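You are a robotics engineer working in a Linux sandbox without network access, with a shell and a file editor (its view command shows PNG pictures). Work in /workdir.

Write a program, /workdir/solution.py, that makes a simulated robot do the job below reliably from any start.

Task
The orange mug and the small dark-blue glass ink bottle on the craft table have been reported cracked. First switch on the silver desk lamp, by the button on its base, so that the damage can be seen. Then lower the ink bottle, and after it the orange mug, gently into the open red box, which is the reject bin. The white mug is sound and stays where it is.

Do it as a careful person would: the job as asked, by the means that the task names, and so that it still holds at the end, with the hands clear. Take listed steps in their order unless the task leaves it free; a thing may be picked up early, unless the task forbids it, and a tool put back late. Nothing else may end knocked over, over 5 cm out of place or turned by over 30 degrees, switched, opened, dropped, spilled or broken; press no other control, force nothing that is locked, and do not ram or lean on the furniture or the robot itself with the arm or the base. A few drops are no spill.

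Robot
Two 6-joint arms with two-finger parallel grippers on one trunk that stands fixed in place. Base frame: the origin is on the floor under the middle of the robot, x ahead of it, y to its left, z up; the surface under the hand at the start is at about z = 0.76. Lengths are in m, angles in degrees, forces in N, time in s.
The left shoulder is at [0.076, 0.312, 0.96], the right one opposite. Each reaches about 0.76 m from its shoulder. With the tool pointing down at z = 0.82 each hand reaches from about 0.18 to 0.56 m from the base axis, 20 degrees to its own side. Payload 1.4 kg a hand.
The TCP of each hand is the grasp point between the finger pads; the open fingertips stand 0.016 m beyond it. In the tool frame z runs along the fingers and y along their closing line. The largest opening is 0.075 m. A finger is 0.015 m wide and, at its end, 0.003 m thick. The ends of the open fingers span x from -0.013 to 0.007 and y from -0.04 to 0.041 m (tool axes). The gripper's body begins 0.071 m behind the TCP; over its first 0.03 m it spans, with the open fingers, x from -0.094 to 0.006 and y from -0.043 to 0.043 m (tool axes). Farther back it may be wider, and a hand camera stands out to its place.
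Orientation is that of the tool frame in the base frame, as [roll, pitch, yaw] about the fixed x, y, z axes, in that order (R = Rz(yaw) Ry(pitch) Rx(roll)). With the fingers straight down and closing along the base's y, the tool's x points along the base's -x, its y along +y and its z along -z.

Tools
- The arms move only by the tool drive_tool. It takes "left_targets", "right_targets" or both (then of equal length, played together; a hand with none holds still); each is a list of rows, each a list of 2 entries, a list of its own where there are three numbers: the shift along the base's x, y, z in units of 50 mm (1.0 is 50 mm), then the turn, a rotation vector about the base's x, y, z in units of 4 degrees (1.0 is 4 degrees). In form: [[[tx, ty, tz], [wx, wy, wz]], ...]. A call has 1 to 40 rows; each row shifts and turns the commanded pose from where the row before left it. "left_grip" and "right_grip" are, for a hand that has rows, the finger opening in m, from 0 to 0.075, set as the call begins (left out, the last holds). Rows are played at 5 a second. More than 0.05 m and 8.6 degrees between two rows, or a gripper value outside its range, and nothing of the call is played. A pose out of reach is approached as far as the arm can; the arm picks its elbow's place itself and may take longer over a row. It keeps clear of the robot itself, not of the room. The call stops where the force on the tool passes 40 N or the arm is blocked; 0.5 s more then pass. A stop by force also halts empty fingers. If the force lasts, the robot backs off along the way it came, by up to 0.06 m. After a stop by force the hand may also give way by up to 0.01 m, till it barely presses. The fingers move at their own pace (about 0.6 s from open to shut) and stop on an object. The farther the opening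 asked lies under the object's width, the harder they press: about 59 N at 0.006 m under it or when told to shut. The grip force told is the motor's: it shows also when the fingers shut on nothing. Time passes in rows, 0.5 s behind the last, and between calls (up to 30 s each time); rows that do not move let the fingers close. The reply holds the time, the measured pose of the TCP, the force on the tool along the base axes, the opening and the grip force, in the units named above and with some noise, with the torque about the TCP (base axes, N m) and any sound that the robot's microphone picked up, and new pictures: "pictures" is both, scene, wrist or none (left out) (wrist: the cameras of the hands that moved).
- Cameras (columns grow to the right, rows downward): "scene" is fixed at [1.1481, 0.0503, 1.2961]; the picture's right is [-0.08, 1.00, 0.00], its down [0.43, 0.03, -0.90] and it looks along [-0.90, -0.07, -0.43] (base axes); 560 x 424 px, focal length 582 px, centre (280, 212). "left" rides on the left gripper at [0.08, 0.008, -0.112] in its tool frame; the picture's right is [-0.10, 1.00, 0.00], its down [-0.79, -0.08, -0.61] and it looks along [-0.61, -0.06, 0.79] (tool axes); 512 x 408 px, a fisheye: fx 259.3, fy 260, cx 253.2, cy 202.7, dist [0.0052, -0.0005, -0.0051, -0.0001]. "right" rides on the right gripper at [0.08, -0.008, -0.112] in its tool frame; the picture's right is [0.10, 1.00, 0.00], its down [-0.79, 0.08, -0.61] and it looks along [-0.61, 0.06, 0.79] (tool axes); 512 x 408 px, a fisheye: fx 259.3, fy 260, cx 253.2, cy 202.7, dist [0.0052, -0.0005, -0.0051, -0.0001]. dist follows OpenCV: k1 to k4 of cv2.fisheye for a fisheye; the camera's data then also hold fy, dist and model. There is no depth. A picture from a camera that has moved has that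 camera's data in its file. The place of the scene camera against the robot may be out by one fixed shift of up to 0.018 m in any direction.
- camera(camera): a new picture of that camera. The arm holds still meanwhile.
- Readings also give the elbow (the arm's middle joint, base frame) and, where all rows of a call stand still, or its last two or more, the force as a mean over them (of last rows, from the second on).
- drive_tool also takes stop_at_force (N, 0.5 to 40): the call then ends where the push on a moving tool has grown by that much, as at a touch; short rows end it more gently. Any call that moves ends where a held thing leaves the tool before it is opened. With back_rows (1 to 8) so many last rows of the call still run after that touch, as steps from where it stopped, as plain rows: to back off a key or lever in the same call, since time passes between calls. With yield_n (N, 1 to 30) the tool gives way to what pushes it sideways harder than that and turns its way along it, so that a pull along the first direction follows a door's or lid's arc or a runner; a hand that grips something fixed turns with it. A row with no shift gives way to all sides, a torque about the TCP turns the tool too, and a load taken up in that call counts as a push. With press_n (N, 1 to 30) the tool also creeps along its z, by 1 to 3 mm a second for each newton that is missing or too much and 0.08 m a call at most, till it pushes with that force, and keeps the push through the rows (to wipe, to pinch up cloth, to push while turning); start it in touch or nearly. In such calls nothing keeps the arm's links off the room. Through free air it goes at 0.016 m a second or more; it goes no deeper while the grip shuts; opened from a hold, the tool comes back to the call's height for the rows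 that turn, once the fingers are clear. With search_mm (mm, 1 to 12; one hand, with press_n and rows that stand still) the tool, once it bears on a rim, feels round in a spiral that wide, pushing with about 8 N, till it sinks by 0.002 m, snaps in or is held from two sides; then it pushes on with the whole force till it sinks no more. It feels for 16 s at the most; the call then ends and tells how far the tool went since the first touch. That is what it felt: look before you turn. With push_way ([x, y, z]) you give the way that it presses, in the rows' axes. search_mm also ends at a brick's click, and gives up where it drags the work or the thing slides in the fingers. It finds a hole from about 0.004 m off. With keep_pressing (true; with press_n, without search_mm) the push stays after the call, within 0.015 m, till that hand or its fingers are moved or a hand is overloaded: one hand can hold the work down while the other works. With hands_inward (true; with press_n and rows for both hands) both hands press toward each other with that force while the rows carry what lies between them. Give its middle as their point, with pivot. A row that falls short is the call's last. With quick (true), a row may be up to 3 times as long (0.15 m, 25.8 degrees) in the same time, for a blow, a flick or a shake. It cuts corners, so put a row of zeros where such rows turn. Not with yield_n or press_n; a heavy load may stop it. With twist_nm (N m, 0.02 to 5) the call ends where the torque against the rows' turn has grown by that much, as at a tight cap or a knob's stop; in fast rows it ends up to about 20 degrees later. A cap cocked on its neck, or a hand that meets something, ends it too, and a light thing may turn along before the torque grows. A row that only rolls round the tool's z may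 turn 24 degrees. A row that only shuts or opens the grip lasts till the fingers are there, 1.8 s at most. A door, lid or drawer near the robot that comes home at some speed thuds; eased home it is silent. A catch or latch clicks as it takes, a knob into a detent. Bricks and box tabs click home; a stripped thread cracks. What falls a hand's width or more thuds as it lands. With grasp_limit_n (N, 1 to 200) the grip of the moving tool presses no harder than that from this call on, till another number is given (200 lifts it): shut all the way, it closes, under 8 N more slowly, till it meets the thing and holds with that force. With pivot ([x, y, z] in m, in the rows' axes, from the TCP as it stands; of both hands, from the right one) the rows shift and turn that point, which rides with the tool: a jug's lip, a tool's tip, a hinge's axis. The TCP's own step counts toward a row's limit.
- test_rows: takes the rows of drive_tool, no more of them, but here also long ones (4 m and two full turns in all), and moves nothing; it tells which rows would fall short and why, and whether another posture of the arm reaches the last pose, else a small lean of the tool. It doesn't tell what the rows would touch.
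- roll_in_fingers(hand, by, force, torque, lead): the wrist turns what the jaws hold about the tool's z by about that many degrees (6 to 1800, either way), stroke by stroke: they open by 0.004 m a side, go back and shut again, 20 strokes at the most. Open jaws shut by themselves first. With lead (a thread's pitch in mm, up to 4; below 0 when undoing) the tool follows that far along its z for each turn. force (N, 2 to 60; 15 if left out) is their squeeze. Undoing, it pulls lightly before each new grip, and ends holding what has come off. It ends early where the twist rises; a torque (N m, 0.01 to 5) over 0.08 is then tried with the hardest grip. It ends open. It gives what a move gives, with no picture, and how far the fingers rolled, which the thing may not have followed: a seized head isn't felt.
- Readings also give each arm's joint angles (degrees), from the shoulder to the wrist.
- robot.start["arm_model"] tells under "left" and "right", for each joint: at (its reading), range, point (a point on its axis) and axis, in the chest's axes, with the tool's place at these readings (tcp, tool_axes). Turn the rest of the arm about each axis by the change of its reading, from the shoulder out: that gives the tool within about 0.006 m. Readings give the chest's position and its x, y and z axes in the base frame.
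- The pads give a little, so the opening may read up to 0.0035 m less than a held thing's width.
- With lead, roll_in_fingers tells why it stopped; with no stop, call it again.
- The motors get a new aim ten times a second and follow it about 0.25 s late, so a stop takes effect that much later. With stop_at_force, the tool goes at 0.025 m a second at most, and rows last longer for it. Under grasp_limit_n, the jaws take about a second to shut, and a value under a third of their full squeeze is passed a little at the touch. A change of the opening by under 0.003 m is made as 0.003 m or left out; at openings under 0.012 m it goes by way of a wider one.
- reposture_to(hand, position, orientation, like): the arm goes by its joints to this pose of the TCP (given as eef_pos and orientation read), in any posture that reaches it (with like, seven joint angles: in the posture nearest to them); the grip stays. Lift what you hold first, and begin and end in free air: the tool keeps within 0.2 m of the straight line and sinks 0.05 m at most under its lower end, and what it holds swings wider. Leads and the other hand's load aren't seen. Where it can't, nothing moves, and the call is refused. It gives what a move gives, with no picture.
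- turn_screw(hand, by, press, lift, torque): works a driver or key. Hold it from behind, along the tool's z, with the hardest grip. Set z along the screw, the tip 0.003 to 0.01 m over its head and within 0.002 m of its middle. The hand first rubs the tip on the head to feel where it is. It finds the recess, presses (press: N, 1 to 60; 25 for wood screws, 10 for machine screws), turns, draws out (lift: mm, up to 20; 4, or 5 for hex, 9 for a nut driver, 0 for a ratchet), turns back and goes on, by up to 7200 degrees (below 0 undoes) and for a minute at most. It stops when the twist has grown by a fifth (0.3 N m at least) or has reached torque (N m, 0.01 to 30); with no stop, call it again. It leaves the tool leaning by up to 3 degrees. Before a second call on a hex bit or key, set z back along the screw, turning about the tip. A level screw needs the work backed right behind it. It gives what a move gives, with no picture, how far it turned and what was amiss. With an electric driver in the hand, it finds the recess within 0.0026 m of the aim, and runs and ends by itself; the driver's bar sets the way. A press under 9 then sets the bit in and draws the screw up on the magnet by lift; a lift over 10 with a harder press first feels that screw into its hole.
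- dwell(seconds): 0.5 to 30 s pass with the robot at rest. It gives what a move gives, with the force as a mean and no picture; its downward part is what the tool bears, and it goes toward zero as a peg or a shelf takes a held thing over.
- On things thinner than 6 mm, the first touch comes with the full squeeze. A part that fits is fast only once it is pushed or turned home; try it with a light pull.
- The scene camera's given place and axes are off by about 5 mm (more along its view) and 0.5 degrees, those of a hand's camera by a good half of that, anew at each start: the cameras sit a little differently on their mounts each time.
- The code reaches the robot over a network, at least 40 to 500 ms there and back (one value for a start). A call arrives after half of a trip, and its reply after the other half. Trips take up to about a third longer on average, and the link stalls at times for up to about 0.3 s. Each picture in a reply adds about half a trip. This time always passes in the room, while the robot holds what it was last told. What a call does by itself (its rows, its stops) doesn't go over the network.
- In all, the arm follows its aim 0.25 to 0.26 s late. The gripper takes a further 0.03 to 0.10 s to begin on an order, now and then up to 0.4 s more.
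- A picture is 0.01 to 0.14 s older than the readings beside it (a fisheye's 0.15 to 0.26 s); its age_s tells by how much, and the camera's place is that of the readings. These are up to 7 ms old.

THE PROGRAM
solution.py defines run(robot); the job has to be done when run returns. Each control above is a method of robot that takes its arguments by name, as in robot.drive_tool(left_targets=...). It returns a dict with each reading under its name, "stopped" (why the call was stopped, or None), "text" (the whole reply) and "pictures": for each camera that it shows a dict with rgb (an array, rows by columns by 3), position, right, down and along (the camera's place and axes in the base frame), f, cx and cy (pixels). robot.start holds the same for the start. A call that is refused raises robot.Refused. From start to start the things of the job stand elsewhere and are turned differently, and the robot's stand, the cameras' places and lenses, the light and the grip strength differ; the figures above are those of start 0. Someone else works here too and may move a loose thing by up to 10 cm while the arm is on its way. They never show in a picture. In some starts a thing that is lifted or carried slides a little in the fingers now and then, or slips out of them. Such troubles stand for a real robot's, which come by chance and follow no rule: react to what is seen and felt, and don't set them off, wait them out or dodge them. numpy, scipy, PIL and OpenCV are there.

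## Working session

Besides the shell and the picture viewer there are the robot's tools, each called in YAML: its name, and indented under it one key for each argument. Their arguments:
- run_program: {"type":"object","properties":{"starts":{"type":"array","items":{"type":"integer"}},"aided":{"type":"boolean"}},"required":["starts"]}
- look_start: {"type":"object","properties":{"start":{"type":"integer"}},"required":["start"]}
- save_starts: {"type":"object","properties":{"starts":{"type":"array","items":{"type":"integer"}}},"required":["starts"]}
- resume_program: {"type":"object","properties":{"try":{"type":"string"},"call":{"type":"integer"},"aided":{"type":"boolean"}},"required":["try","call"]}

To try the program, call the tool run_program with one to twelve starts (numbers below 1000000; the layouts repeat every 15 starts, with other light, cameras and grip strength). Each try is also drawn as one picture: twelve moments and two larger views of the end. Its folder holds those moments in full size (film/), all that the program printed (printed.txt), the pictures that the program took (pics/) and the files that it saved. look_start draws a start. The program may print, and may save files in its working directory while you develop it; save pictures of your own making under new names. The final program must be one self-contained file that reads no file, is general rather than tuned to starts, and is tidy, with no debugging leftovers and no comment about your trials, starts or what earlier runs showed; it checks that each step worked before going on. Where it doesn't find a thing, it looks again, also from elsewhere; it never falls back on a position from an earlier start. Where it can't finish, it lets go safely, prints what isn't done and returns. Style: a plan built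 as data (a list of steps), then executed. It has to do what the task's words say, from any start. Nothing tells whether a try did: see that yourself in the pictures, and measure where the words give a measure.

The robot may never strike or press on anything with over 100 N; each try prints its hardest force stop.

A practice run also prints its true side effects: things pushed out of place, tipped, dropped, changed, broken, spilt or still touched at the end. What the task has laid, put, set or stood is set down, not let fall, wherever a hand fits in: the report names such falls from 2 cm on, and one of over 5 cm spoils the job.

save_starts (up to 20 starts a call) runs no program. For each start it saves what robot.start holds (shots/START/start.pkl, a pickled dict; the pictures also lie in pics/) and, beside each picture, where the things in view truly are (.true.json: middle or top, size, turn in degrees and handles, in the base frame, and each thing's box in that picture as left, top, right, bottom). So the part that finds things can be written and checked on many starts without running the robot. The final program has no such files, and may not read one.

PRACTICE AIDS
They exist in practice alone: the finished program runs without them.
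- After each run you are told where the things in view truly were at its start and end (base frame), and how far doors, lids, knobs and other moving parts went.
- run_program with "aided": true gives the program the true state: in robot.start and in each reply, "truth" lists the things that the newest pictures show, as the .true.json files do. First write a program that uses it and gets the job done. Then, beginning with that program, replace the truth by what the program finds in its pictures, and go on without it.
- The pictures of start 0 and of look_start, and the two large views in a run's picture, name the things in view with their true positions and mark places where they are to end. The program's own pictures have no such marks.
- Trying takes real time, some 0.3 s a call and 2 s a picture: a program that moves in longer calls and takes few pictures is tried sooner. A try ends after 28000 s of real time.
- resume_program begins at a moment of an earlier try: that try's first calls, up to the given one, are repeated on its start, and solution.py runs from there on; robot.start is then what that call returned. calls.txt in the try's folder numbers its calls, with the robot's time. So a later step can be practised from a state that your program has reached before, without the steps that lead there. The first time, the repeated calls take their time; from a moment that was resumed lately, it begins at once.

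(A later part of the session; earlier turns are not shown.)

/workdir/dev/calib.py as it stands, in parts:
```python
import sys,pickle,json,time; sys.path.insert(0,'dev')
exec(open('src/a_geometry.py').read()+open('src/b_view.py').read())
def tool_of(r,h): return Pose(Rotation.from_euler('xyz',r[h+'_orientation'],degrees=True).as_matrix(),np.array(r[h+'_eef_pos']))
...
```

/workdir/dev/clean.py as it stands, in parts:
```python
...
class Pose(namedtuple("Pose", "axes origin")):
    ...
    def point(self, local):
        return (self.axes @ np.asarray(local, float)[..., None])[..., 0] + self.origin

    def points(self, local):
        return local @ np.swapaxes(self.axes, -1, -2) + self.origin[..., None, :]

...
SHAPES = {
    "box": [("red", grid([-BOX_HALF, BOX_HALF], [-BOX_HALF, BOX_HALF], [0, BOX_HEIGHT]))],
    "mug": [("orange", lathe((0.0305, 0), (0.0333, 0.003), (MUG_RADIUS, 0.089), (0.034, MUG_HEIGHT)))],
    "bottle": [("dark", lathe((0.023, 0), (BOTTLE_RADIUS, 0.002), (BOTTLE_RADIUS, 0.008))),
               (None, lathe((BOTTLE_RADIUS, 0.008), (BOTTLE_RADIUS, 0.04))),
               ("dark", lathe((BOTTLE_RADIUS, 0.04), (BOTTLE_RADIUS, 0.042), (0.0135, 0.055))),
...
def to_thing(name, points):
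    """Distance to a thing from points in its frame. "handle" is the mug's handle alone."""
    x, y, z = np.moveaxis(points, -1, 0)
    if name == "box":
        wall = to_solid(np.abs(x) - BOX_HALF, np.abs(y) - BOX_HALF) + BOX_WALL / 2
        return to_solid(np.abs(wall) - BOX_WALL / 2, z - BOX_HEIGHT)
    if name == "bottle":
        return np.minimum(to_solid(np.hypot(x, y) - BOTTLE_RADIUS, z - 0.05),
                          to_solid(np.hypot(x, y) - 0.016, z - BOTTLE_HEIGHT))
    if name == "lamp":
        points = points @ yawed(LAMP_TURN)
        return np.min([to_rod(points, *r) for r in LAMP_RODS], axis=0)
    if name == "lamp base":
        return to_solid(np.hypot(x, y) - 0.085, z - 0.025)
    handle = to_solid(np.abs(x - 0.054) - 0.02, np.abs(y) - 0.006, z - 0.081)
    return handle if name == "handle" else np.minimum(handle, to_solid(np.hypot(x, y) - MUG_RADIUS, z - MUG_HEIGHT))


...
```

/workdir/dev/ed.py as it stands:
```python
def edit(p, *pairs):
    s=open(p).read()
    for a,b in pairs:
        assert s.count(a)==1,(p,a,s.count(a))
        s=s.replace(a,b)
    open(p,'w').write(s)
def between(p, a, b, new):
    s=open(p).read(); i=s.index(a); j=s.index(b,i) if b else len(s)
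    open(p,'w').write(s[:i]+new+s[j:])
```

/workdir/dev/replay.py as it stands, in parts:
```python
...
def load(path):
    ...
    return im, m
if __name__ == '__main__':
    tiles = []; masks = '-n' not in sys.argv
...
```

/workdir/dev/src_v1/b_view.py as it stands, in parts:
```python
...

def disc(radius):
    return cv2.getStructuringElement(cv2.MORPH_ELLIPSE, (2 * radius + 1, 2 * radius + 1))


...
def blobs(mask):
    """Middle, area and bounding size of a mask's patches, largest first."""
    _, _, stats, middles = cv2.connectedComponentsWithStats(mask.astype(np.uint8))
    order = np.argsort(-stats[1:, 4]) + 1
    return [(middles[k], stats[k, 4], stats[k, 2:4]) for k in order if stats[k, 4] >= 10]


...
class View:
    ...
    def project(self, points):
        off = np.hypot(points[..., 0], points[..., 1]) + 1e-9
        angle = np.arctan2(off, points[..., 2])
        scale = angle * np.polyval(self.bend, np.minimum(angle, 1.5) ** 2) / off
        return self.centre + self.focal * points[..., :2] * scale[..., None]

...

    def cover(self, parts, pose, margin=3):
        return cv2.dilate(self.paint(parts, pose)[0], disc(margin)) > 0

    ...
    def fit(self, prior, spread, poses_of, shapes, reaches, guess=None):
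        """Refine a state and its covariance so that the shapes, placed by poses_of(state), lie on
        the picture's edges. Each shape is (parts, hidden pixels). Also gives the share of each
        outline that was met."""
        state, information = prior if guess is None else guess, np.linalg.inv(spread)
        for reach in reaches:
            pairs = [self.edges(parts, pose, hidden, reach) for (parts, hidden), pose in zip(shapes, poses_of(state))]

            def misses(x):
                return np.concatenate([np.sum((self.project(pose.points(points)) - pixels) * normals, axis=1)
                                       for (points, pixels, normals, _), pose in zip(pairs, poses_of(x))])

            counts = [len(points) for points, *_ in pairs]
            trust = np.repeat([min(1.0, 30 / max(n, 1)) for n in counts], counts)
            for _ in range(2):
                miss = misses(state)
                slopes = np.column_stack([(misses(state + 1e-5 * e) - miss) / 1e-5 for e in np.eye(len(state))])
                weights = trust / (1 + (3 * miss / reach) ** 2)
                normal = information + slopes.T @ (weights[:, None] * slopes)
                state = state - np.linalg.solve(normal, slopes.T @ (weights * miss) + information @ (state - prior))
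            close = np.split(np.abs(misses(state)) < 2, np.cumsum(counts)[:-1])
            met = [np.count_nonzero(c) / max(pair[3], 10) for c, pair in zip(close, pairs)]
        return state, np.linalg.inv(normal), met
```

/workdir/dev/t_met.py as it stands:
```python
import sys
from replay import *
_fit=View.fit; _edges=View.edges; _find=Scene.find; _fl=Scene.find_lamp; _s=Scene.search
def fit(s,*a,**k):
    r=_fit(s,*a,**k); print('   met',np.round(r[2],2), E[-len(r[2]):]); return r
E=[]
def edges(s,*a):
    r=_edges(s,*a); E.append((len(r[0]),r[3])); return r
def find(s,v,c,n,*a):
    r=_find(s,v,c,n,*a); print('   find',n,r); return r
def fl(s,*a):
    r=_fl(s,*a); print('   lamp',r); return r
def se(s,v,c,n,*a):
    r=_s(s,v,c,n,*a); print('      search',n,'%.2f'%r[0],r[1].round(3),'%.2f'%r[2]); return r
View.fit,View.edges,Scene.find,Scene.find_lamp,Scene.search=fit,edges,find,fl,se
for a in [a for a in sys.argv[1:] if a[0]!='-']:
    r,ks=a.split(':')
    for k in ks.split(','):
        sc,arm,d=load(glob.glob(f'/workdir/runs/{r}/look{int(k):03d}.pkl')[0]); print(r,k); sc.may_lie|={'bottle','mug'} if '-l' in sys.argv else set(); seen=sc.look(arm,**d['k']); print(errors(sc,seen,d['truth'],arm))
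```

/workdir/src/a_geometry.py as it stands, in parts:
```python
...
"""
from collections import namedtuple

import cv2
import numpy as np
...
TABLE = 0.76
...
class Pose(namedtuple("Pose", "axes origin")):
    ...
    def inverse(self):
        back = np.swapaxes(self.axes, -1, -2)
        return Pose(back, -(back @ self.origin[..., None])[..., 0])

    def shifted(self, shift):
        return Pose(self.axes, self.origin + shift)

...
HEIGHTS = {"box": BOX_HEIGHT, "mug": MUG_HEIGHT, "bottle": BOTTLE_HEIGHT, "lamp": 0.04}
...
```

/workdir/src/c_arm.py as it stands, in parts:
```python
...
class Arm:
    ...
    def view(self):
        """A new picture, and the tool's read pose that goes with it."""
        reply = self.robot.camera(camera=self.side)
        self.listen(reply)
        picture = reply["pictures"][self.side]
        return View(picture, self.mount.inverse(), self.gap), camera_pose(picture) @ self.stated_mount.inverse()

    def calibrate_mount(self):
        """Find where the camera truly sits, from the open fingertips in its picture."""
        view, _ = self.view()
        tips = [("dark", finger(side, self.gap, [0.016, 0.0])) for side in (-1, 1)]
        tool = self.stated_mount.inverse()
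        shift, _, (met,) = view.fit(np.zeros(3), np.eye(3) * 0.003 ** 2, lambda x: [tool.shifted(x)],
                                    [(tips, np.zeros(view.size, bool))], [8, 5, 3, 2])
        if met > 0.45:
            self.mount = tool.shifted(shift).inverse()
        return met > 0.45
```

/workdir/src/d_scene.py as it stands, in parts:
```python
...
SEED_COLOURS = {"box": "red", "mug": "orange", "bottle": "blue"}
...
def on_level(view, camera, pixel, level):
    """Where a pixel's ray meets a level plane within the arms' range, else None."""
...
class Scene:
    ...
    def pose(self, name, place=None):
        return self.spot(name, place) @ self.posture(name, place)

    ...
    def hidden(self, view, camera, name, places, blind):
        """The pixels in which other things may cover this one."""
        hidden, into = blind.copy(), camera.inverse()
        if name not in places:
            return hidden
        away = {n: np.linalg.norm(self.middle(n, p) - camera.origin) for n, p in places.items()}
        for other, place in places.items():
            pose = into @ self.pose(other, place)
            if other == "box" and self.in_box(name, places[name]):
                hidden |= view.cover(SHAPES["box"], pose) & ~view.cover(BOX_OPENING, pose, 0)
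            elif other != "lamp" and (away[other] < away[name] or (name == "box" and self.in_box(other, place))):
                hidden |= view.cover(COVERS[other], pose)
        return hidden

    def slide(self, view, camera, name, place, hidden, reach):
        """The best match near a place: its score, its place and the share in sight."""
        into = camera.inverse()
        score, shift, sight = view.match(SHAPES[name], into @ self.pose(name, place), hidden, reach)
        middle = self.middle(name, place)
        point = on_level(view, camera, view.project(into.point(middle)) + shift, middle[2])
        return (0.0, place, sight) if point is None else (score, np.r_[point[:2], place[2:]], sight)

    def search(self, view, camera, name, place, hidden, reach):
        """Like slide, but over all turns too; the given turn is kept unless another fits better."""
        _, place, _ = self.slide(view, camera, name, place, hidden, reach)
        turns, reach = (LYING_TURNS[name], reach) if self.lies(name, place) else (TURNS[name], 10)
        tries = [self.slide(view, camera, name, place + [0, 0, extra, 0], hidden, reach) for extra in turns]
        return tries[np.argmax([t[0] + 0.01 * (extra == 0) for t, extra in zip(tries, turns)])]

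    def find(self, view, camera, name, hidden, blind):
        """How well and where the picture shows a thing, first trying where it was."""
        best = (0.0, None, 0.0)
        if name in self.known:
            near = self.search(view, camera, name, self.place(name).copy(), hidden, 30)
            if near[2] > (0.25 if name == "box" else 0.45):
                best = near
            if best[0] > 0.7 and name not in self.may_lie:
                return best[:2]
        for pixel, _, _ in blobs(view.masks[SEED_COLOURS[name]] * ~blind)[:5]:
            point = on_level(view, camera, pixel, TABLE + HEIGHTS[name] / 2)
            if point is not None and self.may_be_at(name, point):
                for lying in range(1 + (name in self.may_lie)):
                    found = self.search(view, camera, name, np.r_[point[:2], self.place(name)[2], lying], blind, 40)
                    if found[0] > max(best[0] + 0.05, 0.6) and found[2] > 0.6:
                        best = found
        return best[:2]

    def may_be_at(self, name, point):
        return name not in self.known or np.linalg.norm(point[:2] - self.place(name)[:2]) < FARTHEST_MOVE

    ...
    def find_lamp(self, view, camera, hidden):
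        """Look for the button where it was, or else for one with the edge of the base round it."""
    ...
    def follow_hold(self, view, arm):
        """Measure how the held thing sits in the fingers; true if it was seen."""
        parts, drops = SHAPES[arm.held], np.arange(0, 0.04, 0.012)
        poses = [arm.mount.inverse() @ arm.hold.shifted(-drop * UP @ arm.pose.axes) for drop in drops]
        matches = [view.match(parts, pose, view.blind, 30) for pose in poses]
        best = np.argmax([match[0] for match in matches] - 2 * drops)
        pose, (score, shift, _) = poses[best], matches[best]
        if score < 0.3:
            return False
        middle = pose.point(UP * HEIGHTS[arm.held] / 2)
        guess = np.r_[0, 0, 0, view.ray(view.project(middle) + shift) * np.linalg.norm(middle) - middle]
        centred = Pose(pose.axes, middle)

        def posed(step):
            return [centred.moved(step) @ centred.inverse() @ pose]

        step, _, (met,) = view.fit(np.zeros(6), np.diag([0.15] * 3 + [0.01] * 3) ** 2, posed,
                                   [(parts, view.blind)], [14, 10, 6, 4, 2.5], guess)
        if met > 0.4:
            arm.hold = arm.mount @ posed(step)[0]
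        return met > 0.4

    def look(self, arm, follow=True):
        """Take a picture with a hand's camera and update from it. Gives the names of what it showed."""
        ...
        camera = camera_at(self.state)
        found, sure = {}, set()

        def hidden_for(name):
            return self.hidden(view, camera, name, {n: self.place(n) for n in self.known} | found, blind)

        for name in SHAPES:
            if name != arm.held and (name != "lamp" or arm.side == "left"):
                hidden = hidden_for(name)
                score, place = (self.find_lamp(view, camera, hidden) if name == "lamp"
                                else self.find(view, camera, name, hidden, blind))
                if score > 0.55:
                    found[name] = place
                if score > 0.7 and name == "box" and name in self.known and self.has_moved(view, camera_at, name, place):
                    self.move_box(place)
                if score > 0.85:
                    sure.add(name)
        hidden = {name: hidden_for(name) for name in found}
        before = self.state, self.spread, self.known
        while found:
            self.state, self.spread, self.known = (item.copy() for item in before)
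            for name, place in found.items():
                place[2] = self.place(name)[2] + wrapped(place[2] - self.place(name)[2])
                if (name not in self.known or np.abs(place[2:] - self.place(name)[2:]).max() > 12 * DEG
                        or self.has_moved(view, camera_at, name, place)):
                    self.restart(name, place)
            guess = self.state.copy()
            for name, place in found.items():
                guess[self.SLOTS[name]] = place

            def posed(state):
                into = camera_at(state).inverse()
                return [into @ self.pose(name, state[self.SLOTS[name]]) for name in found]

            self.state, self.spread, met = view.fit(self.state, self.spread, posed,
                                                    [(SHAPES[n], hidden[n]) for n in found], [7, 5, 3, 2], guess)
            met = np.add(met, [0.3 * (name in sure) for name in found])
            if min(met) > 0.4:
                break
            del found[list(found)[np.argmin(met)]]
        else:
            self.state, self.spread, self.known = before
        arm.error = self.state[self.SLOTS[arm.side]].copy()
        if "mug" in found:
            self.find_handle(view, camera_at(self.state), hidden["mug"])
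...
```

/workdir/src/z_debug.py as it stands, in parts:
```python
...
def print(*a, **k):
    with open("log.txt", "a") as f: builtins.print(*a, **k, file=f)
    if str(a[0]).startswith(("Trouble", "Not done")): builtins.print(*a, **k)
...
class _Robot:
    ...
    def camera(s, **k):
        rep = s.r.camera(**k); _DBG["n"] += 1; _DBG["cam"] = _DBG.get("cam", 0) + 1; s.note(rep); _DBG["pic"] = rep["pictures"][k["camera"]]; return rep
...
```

View /workdir/dev/g.png

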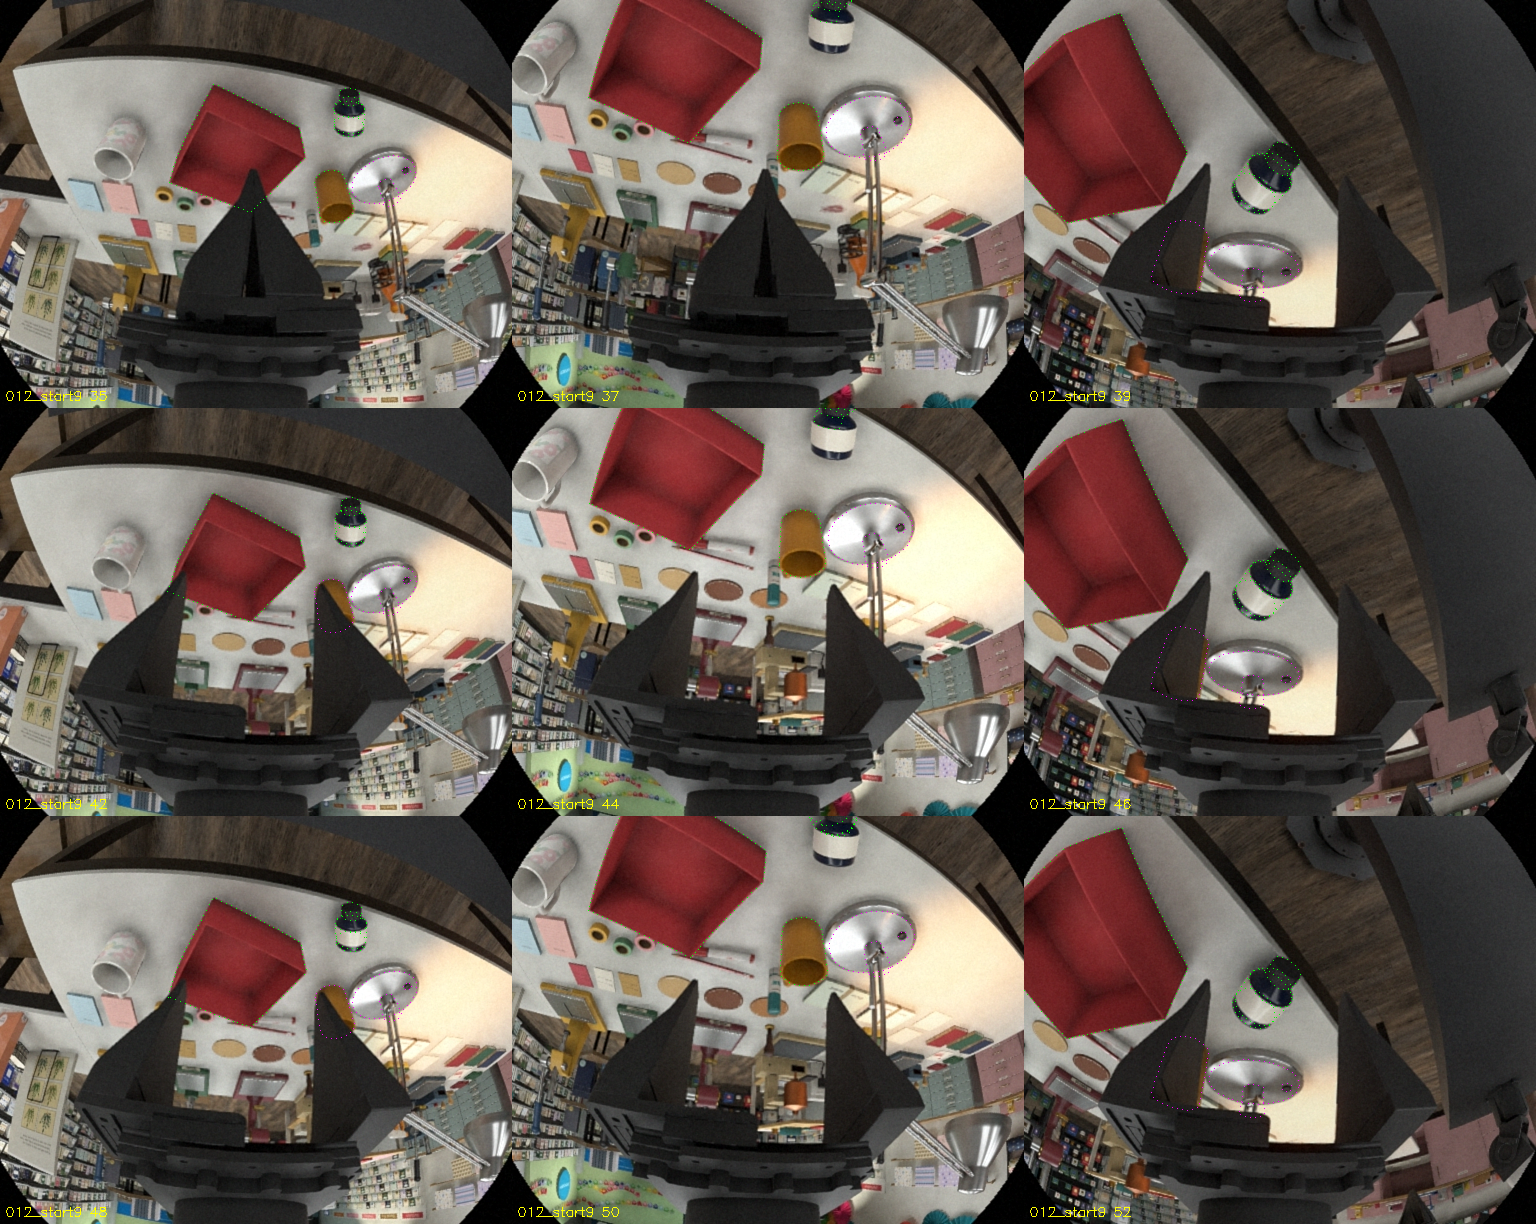

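```bash
cd /workdir; cat > dev/t_all.py <<'EOF'
# replay all looks, store results for comparison between versions
import sys, pickle
from replay import *
from multiprocessing import Pool
def one(path):
    try: sc, arm, d = load(path)
    except Exception as e: return path, None
    if '-l' in sys.argv: sc.may_lie |= {'bottle', 'mug'}
    seen = sc.look(arm, **d['k'])
    return path, {n: (np.r_[arm.hold.origin, 0] if n == arm.held else sc.place(n).copy()) for n in seen}
if __name__ == '__main__':
    a = [x for x in sys.argv[1:] if x[0] != '-']
    paths = sorted(sum([glob.glob(f'/workdir/runs/{g}/look*.pkl') for g in a[2:]], []))
    with Pool(2) as p: R = dict(p.map(one, paths))
    pickle.dump(R, open(a[0] + '.pkl', 'wb'))
    if a[1] != 'none':
        O = pickle.load(open(a[1] + '.pkl', 'rb')); n = 0
        for k in R:
            if R[k] is None or not O.get(k): continue
            out = [f'+{x}' for x in R[k] if x not in O[k]] + [f'-{x}' for x in O[k] if x not in R[k]]
            out += [f'{x}~{((R[k][x] - O[k][x]) * [1000, 1000, 57, 1]).round(0)}' for x in R[k] if x in O[k] and (np.abs((R[k][x] - O[k][x])[:2]).max() > 0.003 or R[k][x][3] != O[k][x][3])]
            if out: print(k.split('/')[3][1:].replace('_start', '_') + ':' + k[-7:-4], *out, end=' | '); n += 1
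        print('\n', n, 'of', len(R))
EOF
cd dev; export OMP_NUM_THREADS=1; time python3 t_all.py base none '013*' '014*' '012_start9'; cd ..; python3 - <<'EOF'
import sys; sys.path.insert(0,'dev')
from ed import *
edit('src/d_scene.py',('''        return (0.0, place, sight) if point is None else (score, np.r_[point[:2], place[2:]], sight)
''','''        if point is None:
            return 0.0, place, sight
        place = np.r_[point[:2], place[2:]]
        if name != "box":  # a small thing that is cut by the picture's edge fits in too many ways
            sight *= view.framed(SHAPES[name], into @ self.pose(name, place)) ** 3
        return score, place, sight
'''))
edit('src/b_view.py',('''    def cover(self, parts, pose, margin=3):''','''    def framed(self, parts, pose):
        """The share of a shape's points that lie within the picture."""
        pixels = self.project(pose.points(np.vstack([points for _, points in parts])))
        return np.mean(np.all((pixels > 0) & (pixels < self.size[::-1]), axis=1))

    def cover(self, parts, pose, margin=3):'''))
EOF
./build.sh; cd dev; python3 t_all.py v2 base '013*' '014*' '012_start9'; python3 t_all.py v2l v2 '013*' '014*' '012_start9' -l
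```

```text
1454 solution.py
12_9:037 -bottle | 12_9:044 -bottle | 12_9:050 -bottle | 12_9:056 -bottle | 13_101:055 -bottle | 13_101:068 -bottle | 13_102:053 -bottle | 13_102:063 -bottle | 13_104:070 -bottle | 13_105:070 -bottle | 13_105:076 -bottle | 13_107:036 -mug | 13_109:068 -bottle | 13_111:104 -bottle | 13_111:109 -bottle | 13_9:041 -mug | 14_200:030 mug~[ 4. -1. 12.  0.] | 14_201:060 -bottle | 14_202:065 -bottle | 14_202:067 -bottle | 14_203:079 -bottle | 14_205:066 -bottle | 14_206:052 -bottle | 14_206:065 -bottle | 14_207:051 -bottle | 14_210:066 -bottle | 14_210:073 -bottle | 
 27 of 606
12_9:014 +mug | 12_9:035 +bottle | 12_9:039 +bottle | 12_9:042 +bottle | 12_9:046 +bottle | 12_9:048 +bottle | 12_9:052 +bottle | 12_9:054 +bottle | 12_9:058 +bottle | 13_105:004 bottle~[57. 10. -2.  1.] box~[ 0. -6.  0.  0.] | 13_107:073 bottle~[ 57. -57. -30.   1.] | 13_9:014 +mug | 13_9:041 +mug | 14_200:030 mug~[ 34.  43. -16.   1.] | 14_204:014 +mug | 14_206:004 +mug | 14_207:004 bottle~[54. 10. -1.  1.] box~[ 0. -4.  0.  0.] | 14_209:004 +mug | 14_210:004 bottle~[  24.   26. -104.    1.] box~[-0. -3.  0.  0.] | 
 19 of 606
real	0m53.924s
user	1m40.799s
sys	0m3.488s
```

```bash
cd /workdir/dev; python3 t_met.py 013_start105:4 013_start107:73 014_start200:30 014_start210:4 012_start9:35,39 -l | grep -v "box" | cut -c1-120; python3 replay.py 013_start105:4 013_start107:73 014_start200:30 014_start210:4 -l >/dev/null
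```

```text
013_start105 4
      search mug 0.06 [ 0.203 -0.448  0.     0.   ] 0.57
      search mug 0.08 [ 0.199 -0.491  0.     1.   ] 0.13
   find mug (0.0, None)
      search bottle 0.70 [0.408 0.031 0.    0.   ] 1.00
      search bottle 0.77 [ 0.458  0.035 -0.262  1.   ] 0.68
   find bottle (np.float32(0.766129), array([ 0.45839324,  0.03501949, -0.26179939,  1.        ]))
   met [0.97 0.74] [(140, np.int64(144)), (20, np.int64(27))]
013_start107 73
      search bottle 0.62 [ 0.3   -0.273  0.129  0.   ] 1.00
      search bottle 0.63 [ 0.3   -0.273  0.129  0.   ] 1.00
      search bottle 0.71 [ 0.357 -0.314 -0.133  1.   ] 0.82
   find bottle (np.float32(0.71306473), array([ 0.35668462, -0.31385633, -0.13253641,  1.        ]))
   met [0.98 0.42] [(242, np.int64(246)), (25, np.int64(59))]
014_start200 30
      search mug 0.94 [ 0.444 -0.022  0.     0.   ] 0.41
      search mug 0.78 [0.48  0.002 0.    0.   ] 0.66
      search mug 0.89 [0.486 0.03  0.    1.   ] 0.73
   find mug (np.float32(0.8857143), array([0.4856862 , 0.02994594, 0.        , 1.        ]))
      search bottle 0.88 [ 0.325 -0.036 -0.38   0.   ] 0.61
      search bottle 0.60 [ 0.324 -0.03  -0.38   0.   ] 1.00
      search bottle 0.71 [ 0.324  0.026 -1.166  1.   ] 1.00
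      search bottle 0.58 [ 0.325 -0.032 -0.38   0.   ] 1.00
      search bottle 0.71 [ 0.324  0.027 -1.166  1.   ] 1.00
      search bottle 0.60 [ 0.324 -0.029 -0.38   0.   ] 1.00
      search bottle 0.70 [ 0.323  0.027 -1.166  1.   ] 1.00
   find bottle (np.float32(0.88417363), array([ 0.32481141, -0.03574662, -0.38029204,  0.        ]))
   met [0.98 0.24 1.  ] [(150, np.int64(153)), (16, np.int64(66)), (78, np.int64(78))]
014_start210 4
      search mug 0.02 [ 0.199 -0.453  0.     0.   ] 0.59
      search mug 0.03 [ 0.199 -0.499  0.     1.   ] 0.23
      search mug 0.06 [ 0.457 -0.018  0.     0.   ] 0.40
      search mug 0.06 [ 0.474 -0.     0.     1.   ] 0.40
   find mug (0.0, None)
      search bottle 0.65 [0.406 0.029 0.    0.   ] 1.00
      search bottle 0.73 [ 0.425  0.055 -1.833  1.   ] 1.00
   find bottle (np.float32(0.7276264), array([ 0.42498227,  0.05483647, -1.83259571,  1.        ]))
   met [0.99 0.77] [(141, np.int64(142)), (27, np.int64(35))]
012_start9 35
      search mug 0.92 [0.491 0.014 0.    0.   ] 1.00
      search mug 0.92 [0.493 0.017 0.    0.   ] 1.00
      search mug 0.88 [0.508 0.026 0.524 1.   ] 1.00
   find mug (np.float32(0.9213745), array([4.90562056e-01, 1.43519507e-02, 3.42374644e-04, 0.00000000e+00]))
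      search bottle 0.52 [ 0.285 -0.043 -0.12   0.   ] 1.00
      search bottle 0.71 [ 0.305 -0.029 -2.738  1.   ] 1.00
      search bottle 0.52 [ 0.285 -0.043 -0.12   0.   ] 1.00
      search bottle 0.71 [ 0.306 -0.029 -2.738  1.   ] 1.00
   find bottle (np.float32(0.7142857), array([ 0.30541964, -0.02858836, -2.73840062,  1.        ]))
   met [1.   0.91 0.9 ] [(129, np.int64(129)), (53, np.int64(58)), (44, np.int64(49))]
012_start9 39
      search mug 0.00 [ 0.468 -0.059  0.     0.   ] 0.23
   find mug (0.0, None)
      search bottle 0.51 [ 0.282 -0.027 -0.126  0.   ] 1.00
      search bottle 0.51 [ 0.282 -0.03  -0.126  0.   ] 1.00
      search bottle 0.67 [ 0.306 -0.009 -2.744  1.   ] 1.00
      search bottle 0.51 [ 0.281 -0.03  -0.126  0.   ] 1.00
      search bottle 0.67 [ 0.306 -0.01  -2.744  1.   ] 1.00
      search bottle 0.51 [ 0.281 -0.031 -0.126  0.   ] 1.00
      search bottle 0.76 [ 0.304 -0.008 -2.744  1.   ] 1.00
   find bottle (np.float32(0.7600174), array([ 0.30385233, -0.00791622, -2.74409032,  1.        ]))
   met [0.92 0.86] [(145, np.int64(157)), (72, np.int64(84))]
```

View /workdir/dev/g.png

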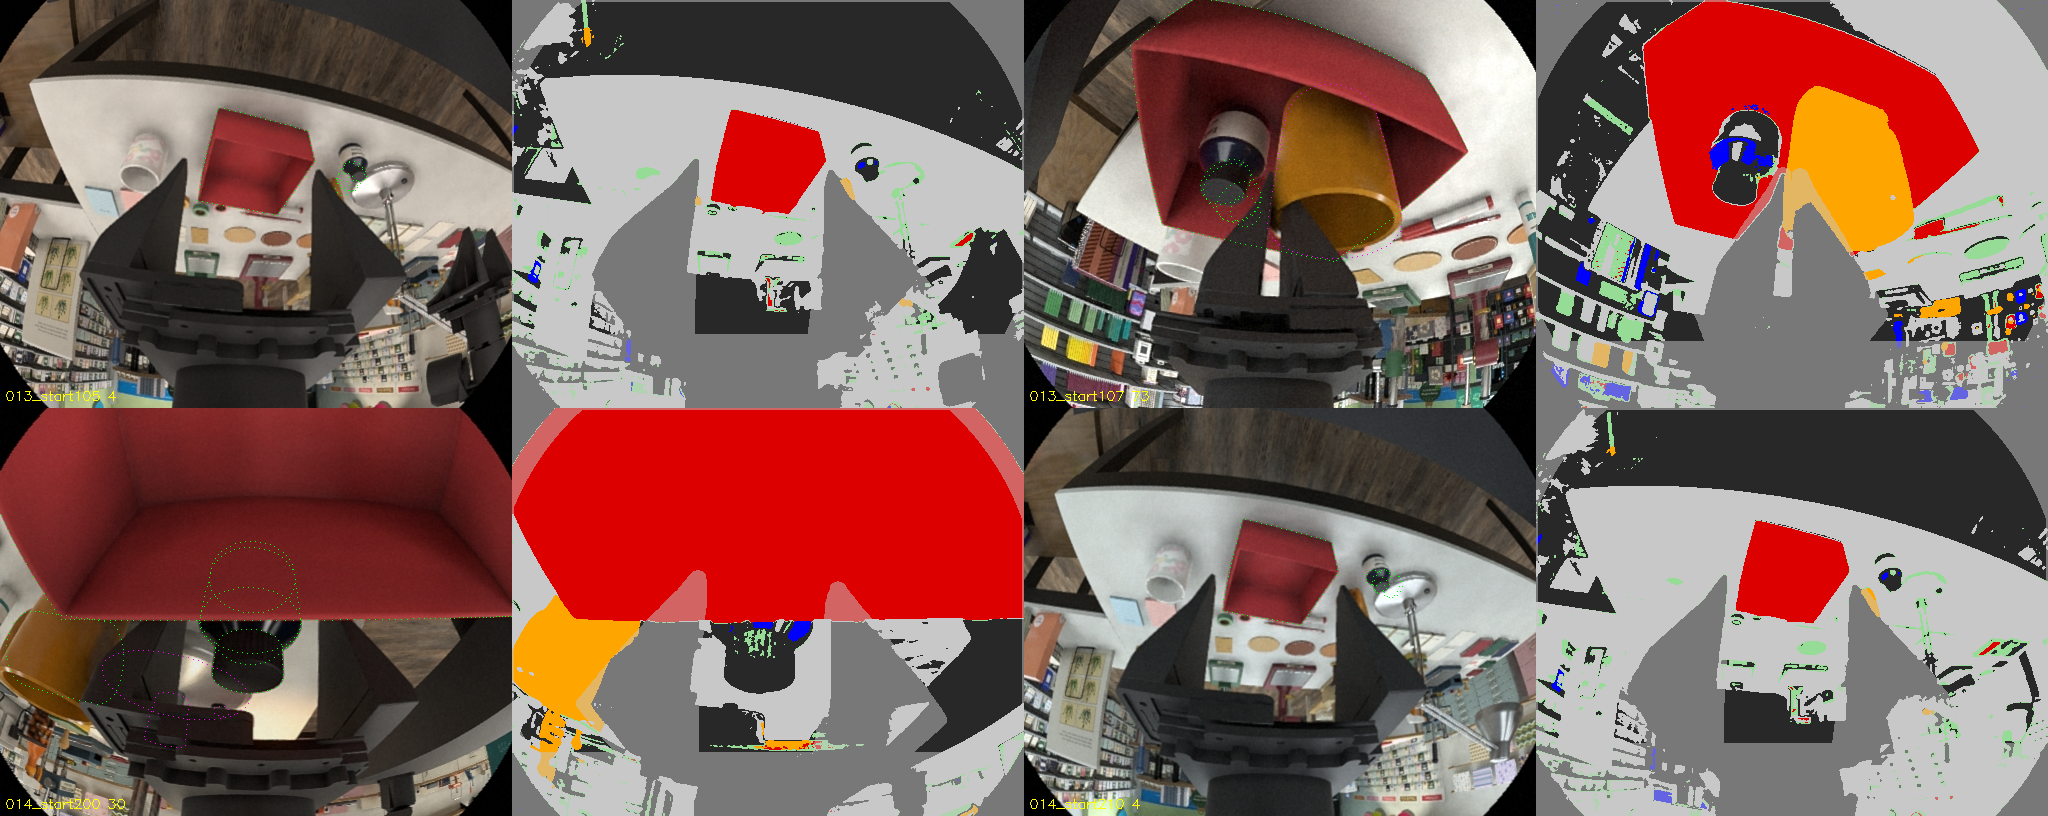

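```bash
cd /workdir; python3 - <<'EOF'
import sys; sys.path.insert(0,'dev')
from ed import *
p='src/d_scene.py'
between(p,"    def find(self, view","    def may_be_at",'''    def support(self, view, camera, name, place, hidden):
        """How many more outline points meet an edge than miss one, once a thing is fitted near a place."""
        into = camera.inverse()
        fit = view.fit(place, np.diag([0.01, 0.01, 0.2, 0.1]) ** 2, lambda x: [into @ self.pose(name, x)],
                       [(SHAPES[name], hidden)], [6, 3, 2])
        return (2 * fit.met[0] - 1) * fit.tried[0]

    def find(self, view, camera, name, hidden_at):
        """How well and where the picture shows a thing, first trying where it was."""
        matches = []
        if name in self.known:
            score, place, sight = self.search(view, camera, name, self.place(name).copy(), hidden_at, 30)
            if score > 0.55 and sight > (0.25 if name == "box" else 0.45):
                matches.append((score, place, 1.15))
                if score > 0.7 and name not in self.may_lie:
                    return score, place
        for pixel, _, _ in blobs(view.masks[SEED_COLOURS[name]] * ~view.blind)[:5]:
            point = on_level(view, camera, pixel, TABLE + HEIGHTS[name] / 2)
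            if point is not None and self.may_be_at(name, point):
                for lies in range(1 + (name in self.may_lie)):
                    seed = np.r_[point[:2], self.place(name)[2], lies]
                    score, place, sight = self.search(view, camera, name, seed, hidden_at, 40)
                    if score > 0.6 and sight > 0.6:
                        matches.append((score, place, 1 - 0.05 * lies))
        if len(matches) > 1:
            matches.sort(key=lambda m: -m[2] * (10 + self.support(view, camera, name, m[1], hidden_at(m[1]))))
        return matches[0][:2] if matches else (0.0, None)

''')
edit(p,('''    def search(self, view, camera, name, place, hidden, reach):
        """Like slide, but over all turns too; the given turn is kept unless another fits better."""
        _, place, _ = self.slide(view, camera, name, place, hidden, reach)
''','''    def search(self, view, camera, name, place, hidden_at, reach):
        """Like slide, but over all turns too; the given turn is kept unless another fits better."""
        _, place, _ = self.slide(view, camera, name, place, hidden_at(place), reach)
        hidden = hidden_at(place)
'''),
('''        def hidden_for(name):
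            return self.hidden(view, camera, name, {n: self.place(n) for n in self.known} | found, blind)
''','''        def hidden_for(name, place):
            places = {n: self.place(n) for n in self.known} | found | {name: place}
            return self.hidden(view, camera, name, places, blind)
'''),
('''                hidden = hidden_for(name)
                score, place = (self.find_lamp(view, camera, hidden) if name == "lamp"
                                else self.find(view, camera, name, hidden, blind))
''','''                if name == "lamp":
                    hidden = hidden_for(name, self.place(name)) if name in self.known else blind
                    score, place = self.find_lamp(view, camera, hidden)
                else:
                    score, place = self.find(view, camera, name, partial(hidden_for, name))
'''),
('''        hidden = {name: hidden_for(name) for name in found}''','''        hidden = {name: hidden_for(name, place) for name, place in found.items()}'''),
('''        if name not in places:
            return hidden
''',''),
('''        step, _, (met,) = view.fit(''','''        step, _, (met,), _ = view.fit('''),
('''            self.state, self.spread, met = view.fit(self.state, self.spread, posed,
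                                                    [(SHAPES[n], hidden[n]) for n in found], [7, 5, 3, 2], guess)
''','''            self.state, self.spread, met, _ = view.fit(self.state, self.spread, posed,
                                                       [(SHAPES[n], hidden[n]) for n in found], [7, 5, 3, 2], guess)
'''))
edit('src/c_arm.py',('''        shift, _, (met,) = view.fit(np.zeros(3), np.eye(3) * 0.003 ** 2, lambda x: [tool.shifted(x)],
                                    [(tips''','''        shift, _, (met,), _ = view.fit(np.zeros(3), np.eye(3) * 0.003 ** 2, lambda x: [tool.shifted(x)],
                                       [(tips'''))
edit('src/a_geometry.py',("from collections import namedtuple\n","from collections import namedtuple\nfrom functools import partial\n"))
edit('src/b_view.py',('''Also gives the share of each
        outline that was met."""''','''Also gives, for each outline,
        the share that was met and how many points were tried."""'''),
('''            close = np.split(np.abs(misses(state)) < 2, np.cumsum(counts)[:-1])
            met = [np.count_nonzero(c) / max(pair[3], 10) for c, pair in zip(close, pairs)]
        return state, np.linalg.inv(normal), met
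''','''        close = np.split(np.abs(misses(state)) < 2, np.cumsum(counts)[:-1])
        tried = np.maximum([pair[3] for pair in pairs], 10)
        return Fit(state, np.linalg.inv(normal), [np.count_nonzero(c) for c in close] / tried, tried)
'''),
('''def disc(radius):''','''Fit = namedtuple("Fit", "state spread met tried")


def disc(radius):'''))
EOF
./build.sh; cd dev; export OMP_NUM_THREADS=1; python3 t_all.py v3 v2 '013*' '014*' '012_start9'; python3 t_all.py v3l v3 '013*' '014*' '012_start9' -l
```

```text
1470 solution.py
13_110:014 +box | 14_200:030 -mug | 
 2 of 606
12_9:014 +mug | 12_9:035 +bottle | 12_9:039 +bottle | 12_9:042 +bottle | 12_9:046 +bottle | 12_9:048 +bottle | 12_9:052 +bottle | 12_9:054 +bottle | 12_9:058 +bottle | 13_101:081 +mug | 13_105:085 +mug | 13_111:004 bottle~[-18. -20.  -3.   0.] mug~[-16. -18.  19.   1.] box~[ -7. -16.   1.   0.] | 13_9:014 +mug | 14_200:030 +mug | 14_200:074 +mug | 14_201:004 bottle~[-19. -18.  -7.   0.] mug~[-16. -15.  17.   1.] box~[ -9. -14.   2.   0.] | 14_203:009 mug~[  9.  -5. 151.   1.] | 14_204:014 +mug | 14_206:004 +mug | 14_206:009 mug~[  3.  -4. 163.   1.] lamp~[-6.  1. -2.  0.] | 14_207:026 mug~[11. -1.  1.  1.] | 14_210:080 +mug | 14_211:010 mug~[ 13. -15. -47.   1.] | 
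 23 of 606
```

```bash
cd /workdir/dev; sed -i 's/r=_fit(s,\*a,\*\*k); print(.   met.,np.round(r\[2\],2), E\[-len(r\[2\]):\]); return r/r=_fit(s,*a,**k); print("   met",np.round(r[2],2), r[3]); return r/' t_met.py; python3 t_met.py 013_start101:81 013_start105:85 014_start200:74 014_start210:80 | cut -c1-150; python3 t_met.py 014_start207:26 014_start211:10 014_start206:9 -l | grep -v "bottle\|box" | cut -c1-150;  python3 replay.py 013_start101:81 013_start105:85 014_start200:74 014_start210:80 >/dev/null
```

```text
013_start101 81
      search box 0.93 [ 0.445 -0.263  0.262  0.   ] 0.65
   find box (np.float32(0.93121624), array([ 0.44549819, -0.2631332 ,  0.26176531,  0.        ]))
      search mug 0.89 [ 0.471 -0.219 -0.892  0.   ] 0.97
   find mug (np.float32(0.89447564), array([ 0.47089021, -0.21948469, -0.89231998,  0.        ]))
      search bottle 0.89 [ 0.413 -0.265  0.074  0.   ] 0.98
   find bottle (np.float32(0.892898), array([ 0.41289614, -0.26535959,  0.0736745 ,  0.        ]))
   met [0.99 0.   0.96] [189  71  57]
   met [0.99 0.96] [190  57]
{'bottle': (3, -4, 0), 'box': (3, -4, 0)}
013_start105 85
      search box 0.95 [ 0.47  -0.142 -0.101  0.   ] 0.66
   find box (np.float32(0.9477887), array([ 0.47028847, -0.14217765, -0.10121763,  0.        ]))
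      search mug 0.90 [ 0.51  -0.109  2.995  0.   ] 0.95
   find mug (np.float32(0.8951401), array([ 0.50987952, -0.10874906,  2.99461899,  0.        ]))
      search bottle 0.90 [ 0.439 -0.145  0.042  0.   ] 1.00
   find bottle (np.float32(0.9030695), array([ 0.43923427, -0.14527714,  0.04212037,  0.        ]))
   met [0.93 0.   0.91] [203  76  58]
   met [0.93 0.91] [203  58]
{'bottle': (6, -4, 0), 'box': (5, -3, 2)}
014_start200 74
      search box 0.90 [ 0.316 -0.172  0.057  0.   ] 0.63
   find box (np.float32(0.89901525), array([ 0.31628374, -0.17191798,  0.05737776,  0.        ]))
      search mug 0.89 [ 0.351 -0.145 -1.076  0.   ] 0.99
   find mug (np.float32(0.8866873), array([ 0.35080416, -0.14484862, -1.07563528,  0.        ]))
      search bottle 0.89 [ 0.277 -0.19  -1.881  0.   ] 0.97
   find bottle (np.float32(0.88551277), array([ 0.27697796, -0.18974908, -1.88129087,  0.        ]))
   met [0.98 0.05 0.81] [212  77  58]
   met [0.98 0.81] [212  58]
{'bottle': (268, -190, -108, 0), 'box': (308, -172, 4, 0)}
014_start210 80
      search box 0.94 [ 0.473 -0.145 -0.102  0.   ] 0.66
   find box (np.float32(0.93965626), array([ 0.47335768, -0.14501284, -0.10174493,  0.        ]))
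      search mug 0.89 [ 0.512 -0.109  3.019  0.   ] 0.95
   find mug (np.float32(0.89285713), array([ 0.51243101, -0.10869196,  3.01923775,  0.        ]))
      search bottle 0.89 [ 0.44  -0.149  0.164  0.   ] 1.00
   find bottle (np.float32(0.88589096), array([ 0.44015991, -0.14916638,  0.16371332,  0.        ]))
   met [0.95 0.06 0.98] [201  72  56]
   met [0.95 0.98] [201  57]
{'bottle': (440, -149, 9, 0), 'box': (474, -143, -5, 0)}
014_start207 26
      search mug 0.92 [0.525 0.027 6.213 0.   ] 0.99
      search mug 0.92 [0.525 0.027 6.213 0.   ] 0.98
      search mug 0.83 [0.527 0.026 6.213 1.   ] 0.93
   met [0.32] [95]
   met [0.37] [95]
   met [0.49] [80]
   find mug (np.float32(0.8347236), array([0.52741039, 0.02627428, 6.21337214, 1.        ]))
   met [0.87] [98]
   met [0.86] [98]
   met [0.26] [81]
   met [0.97 0.51 0.96] [155  83  99]
014_start211 10
      search mug 0.84 [0.512 0.01  0.    0.   ] 0.51
      search mug 0.83 [0.506 0.012 0.    0.   ] 0.54
      search mug 0.85 [ 0.512  0.008 -0.785  1.   ] 0.65
   met [0.59] [44]
   met [0.68] [41]
   find mug (np.float32(0.85155624), array([ 0.51187109,  0.00848046, -0.78539816,  1.        ]))
   lamp (1.0, array([0.46387545, 0.13936103, 2.58200446, 0.        ]))
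   met [0.96 0.63 1.   0.95] [ 96  41  58 119]
014_start206 9
      search mug 0.88 [ 0.429 -0.033  5.794  0.   ] 0.91
      search mug 0.86 [ 0.428 -0.032  5.794  0.   ] 0.91
      search mug 0.85 [ 0.444 -0.045  5.533  1.   ] 0.91
   met [0.48] [52]
   met [0.46] [52]
   met [0.52] [46]
   find mug (np.float32(0.84919196), array([ 0.44384966, -0.04543448,  5.53269373,  1.        ]))
   lamp (np.float64(0.6515625082263066), array([0.4312439 , 0.09791731, 2.51327412, 0.        ]))
   met [0.98 0.61 1.   0.81] [85 54 48 97]
```

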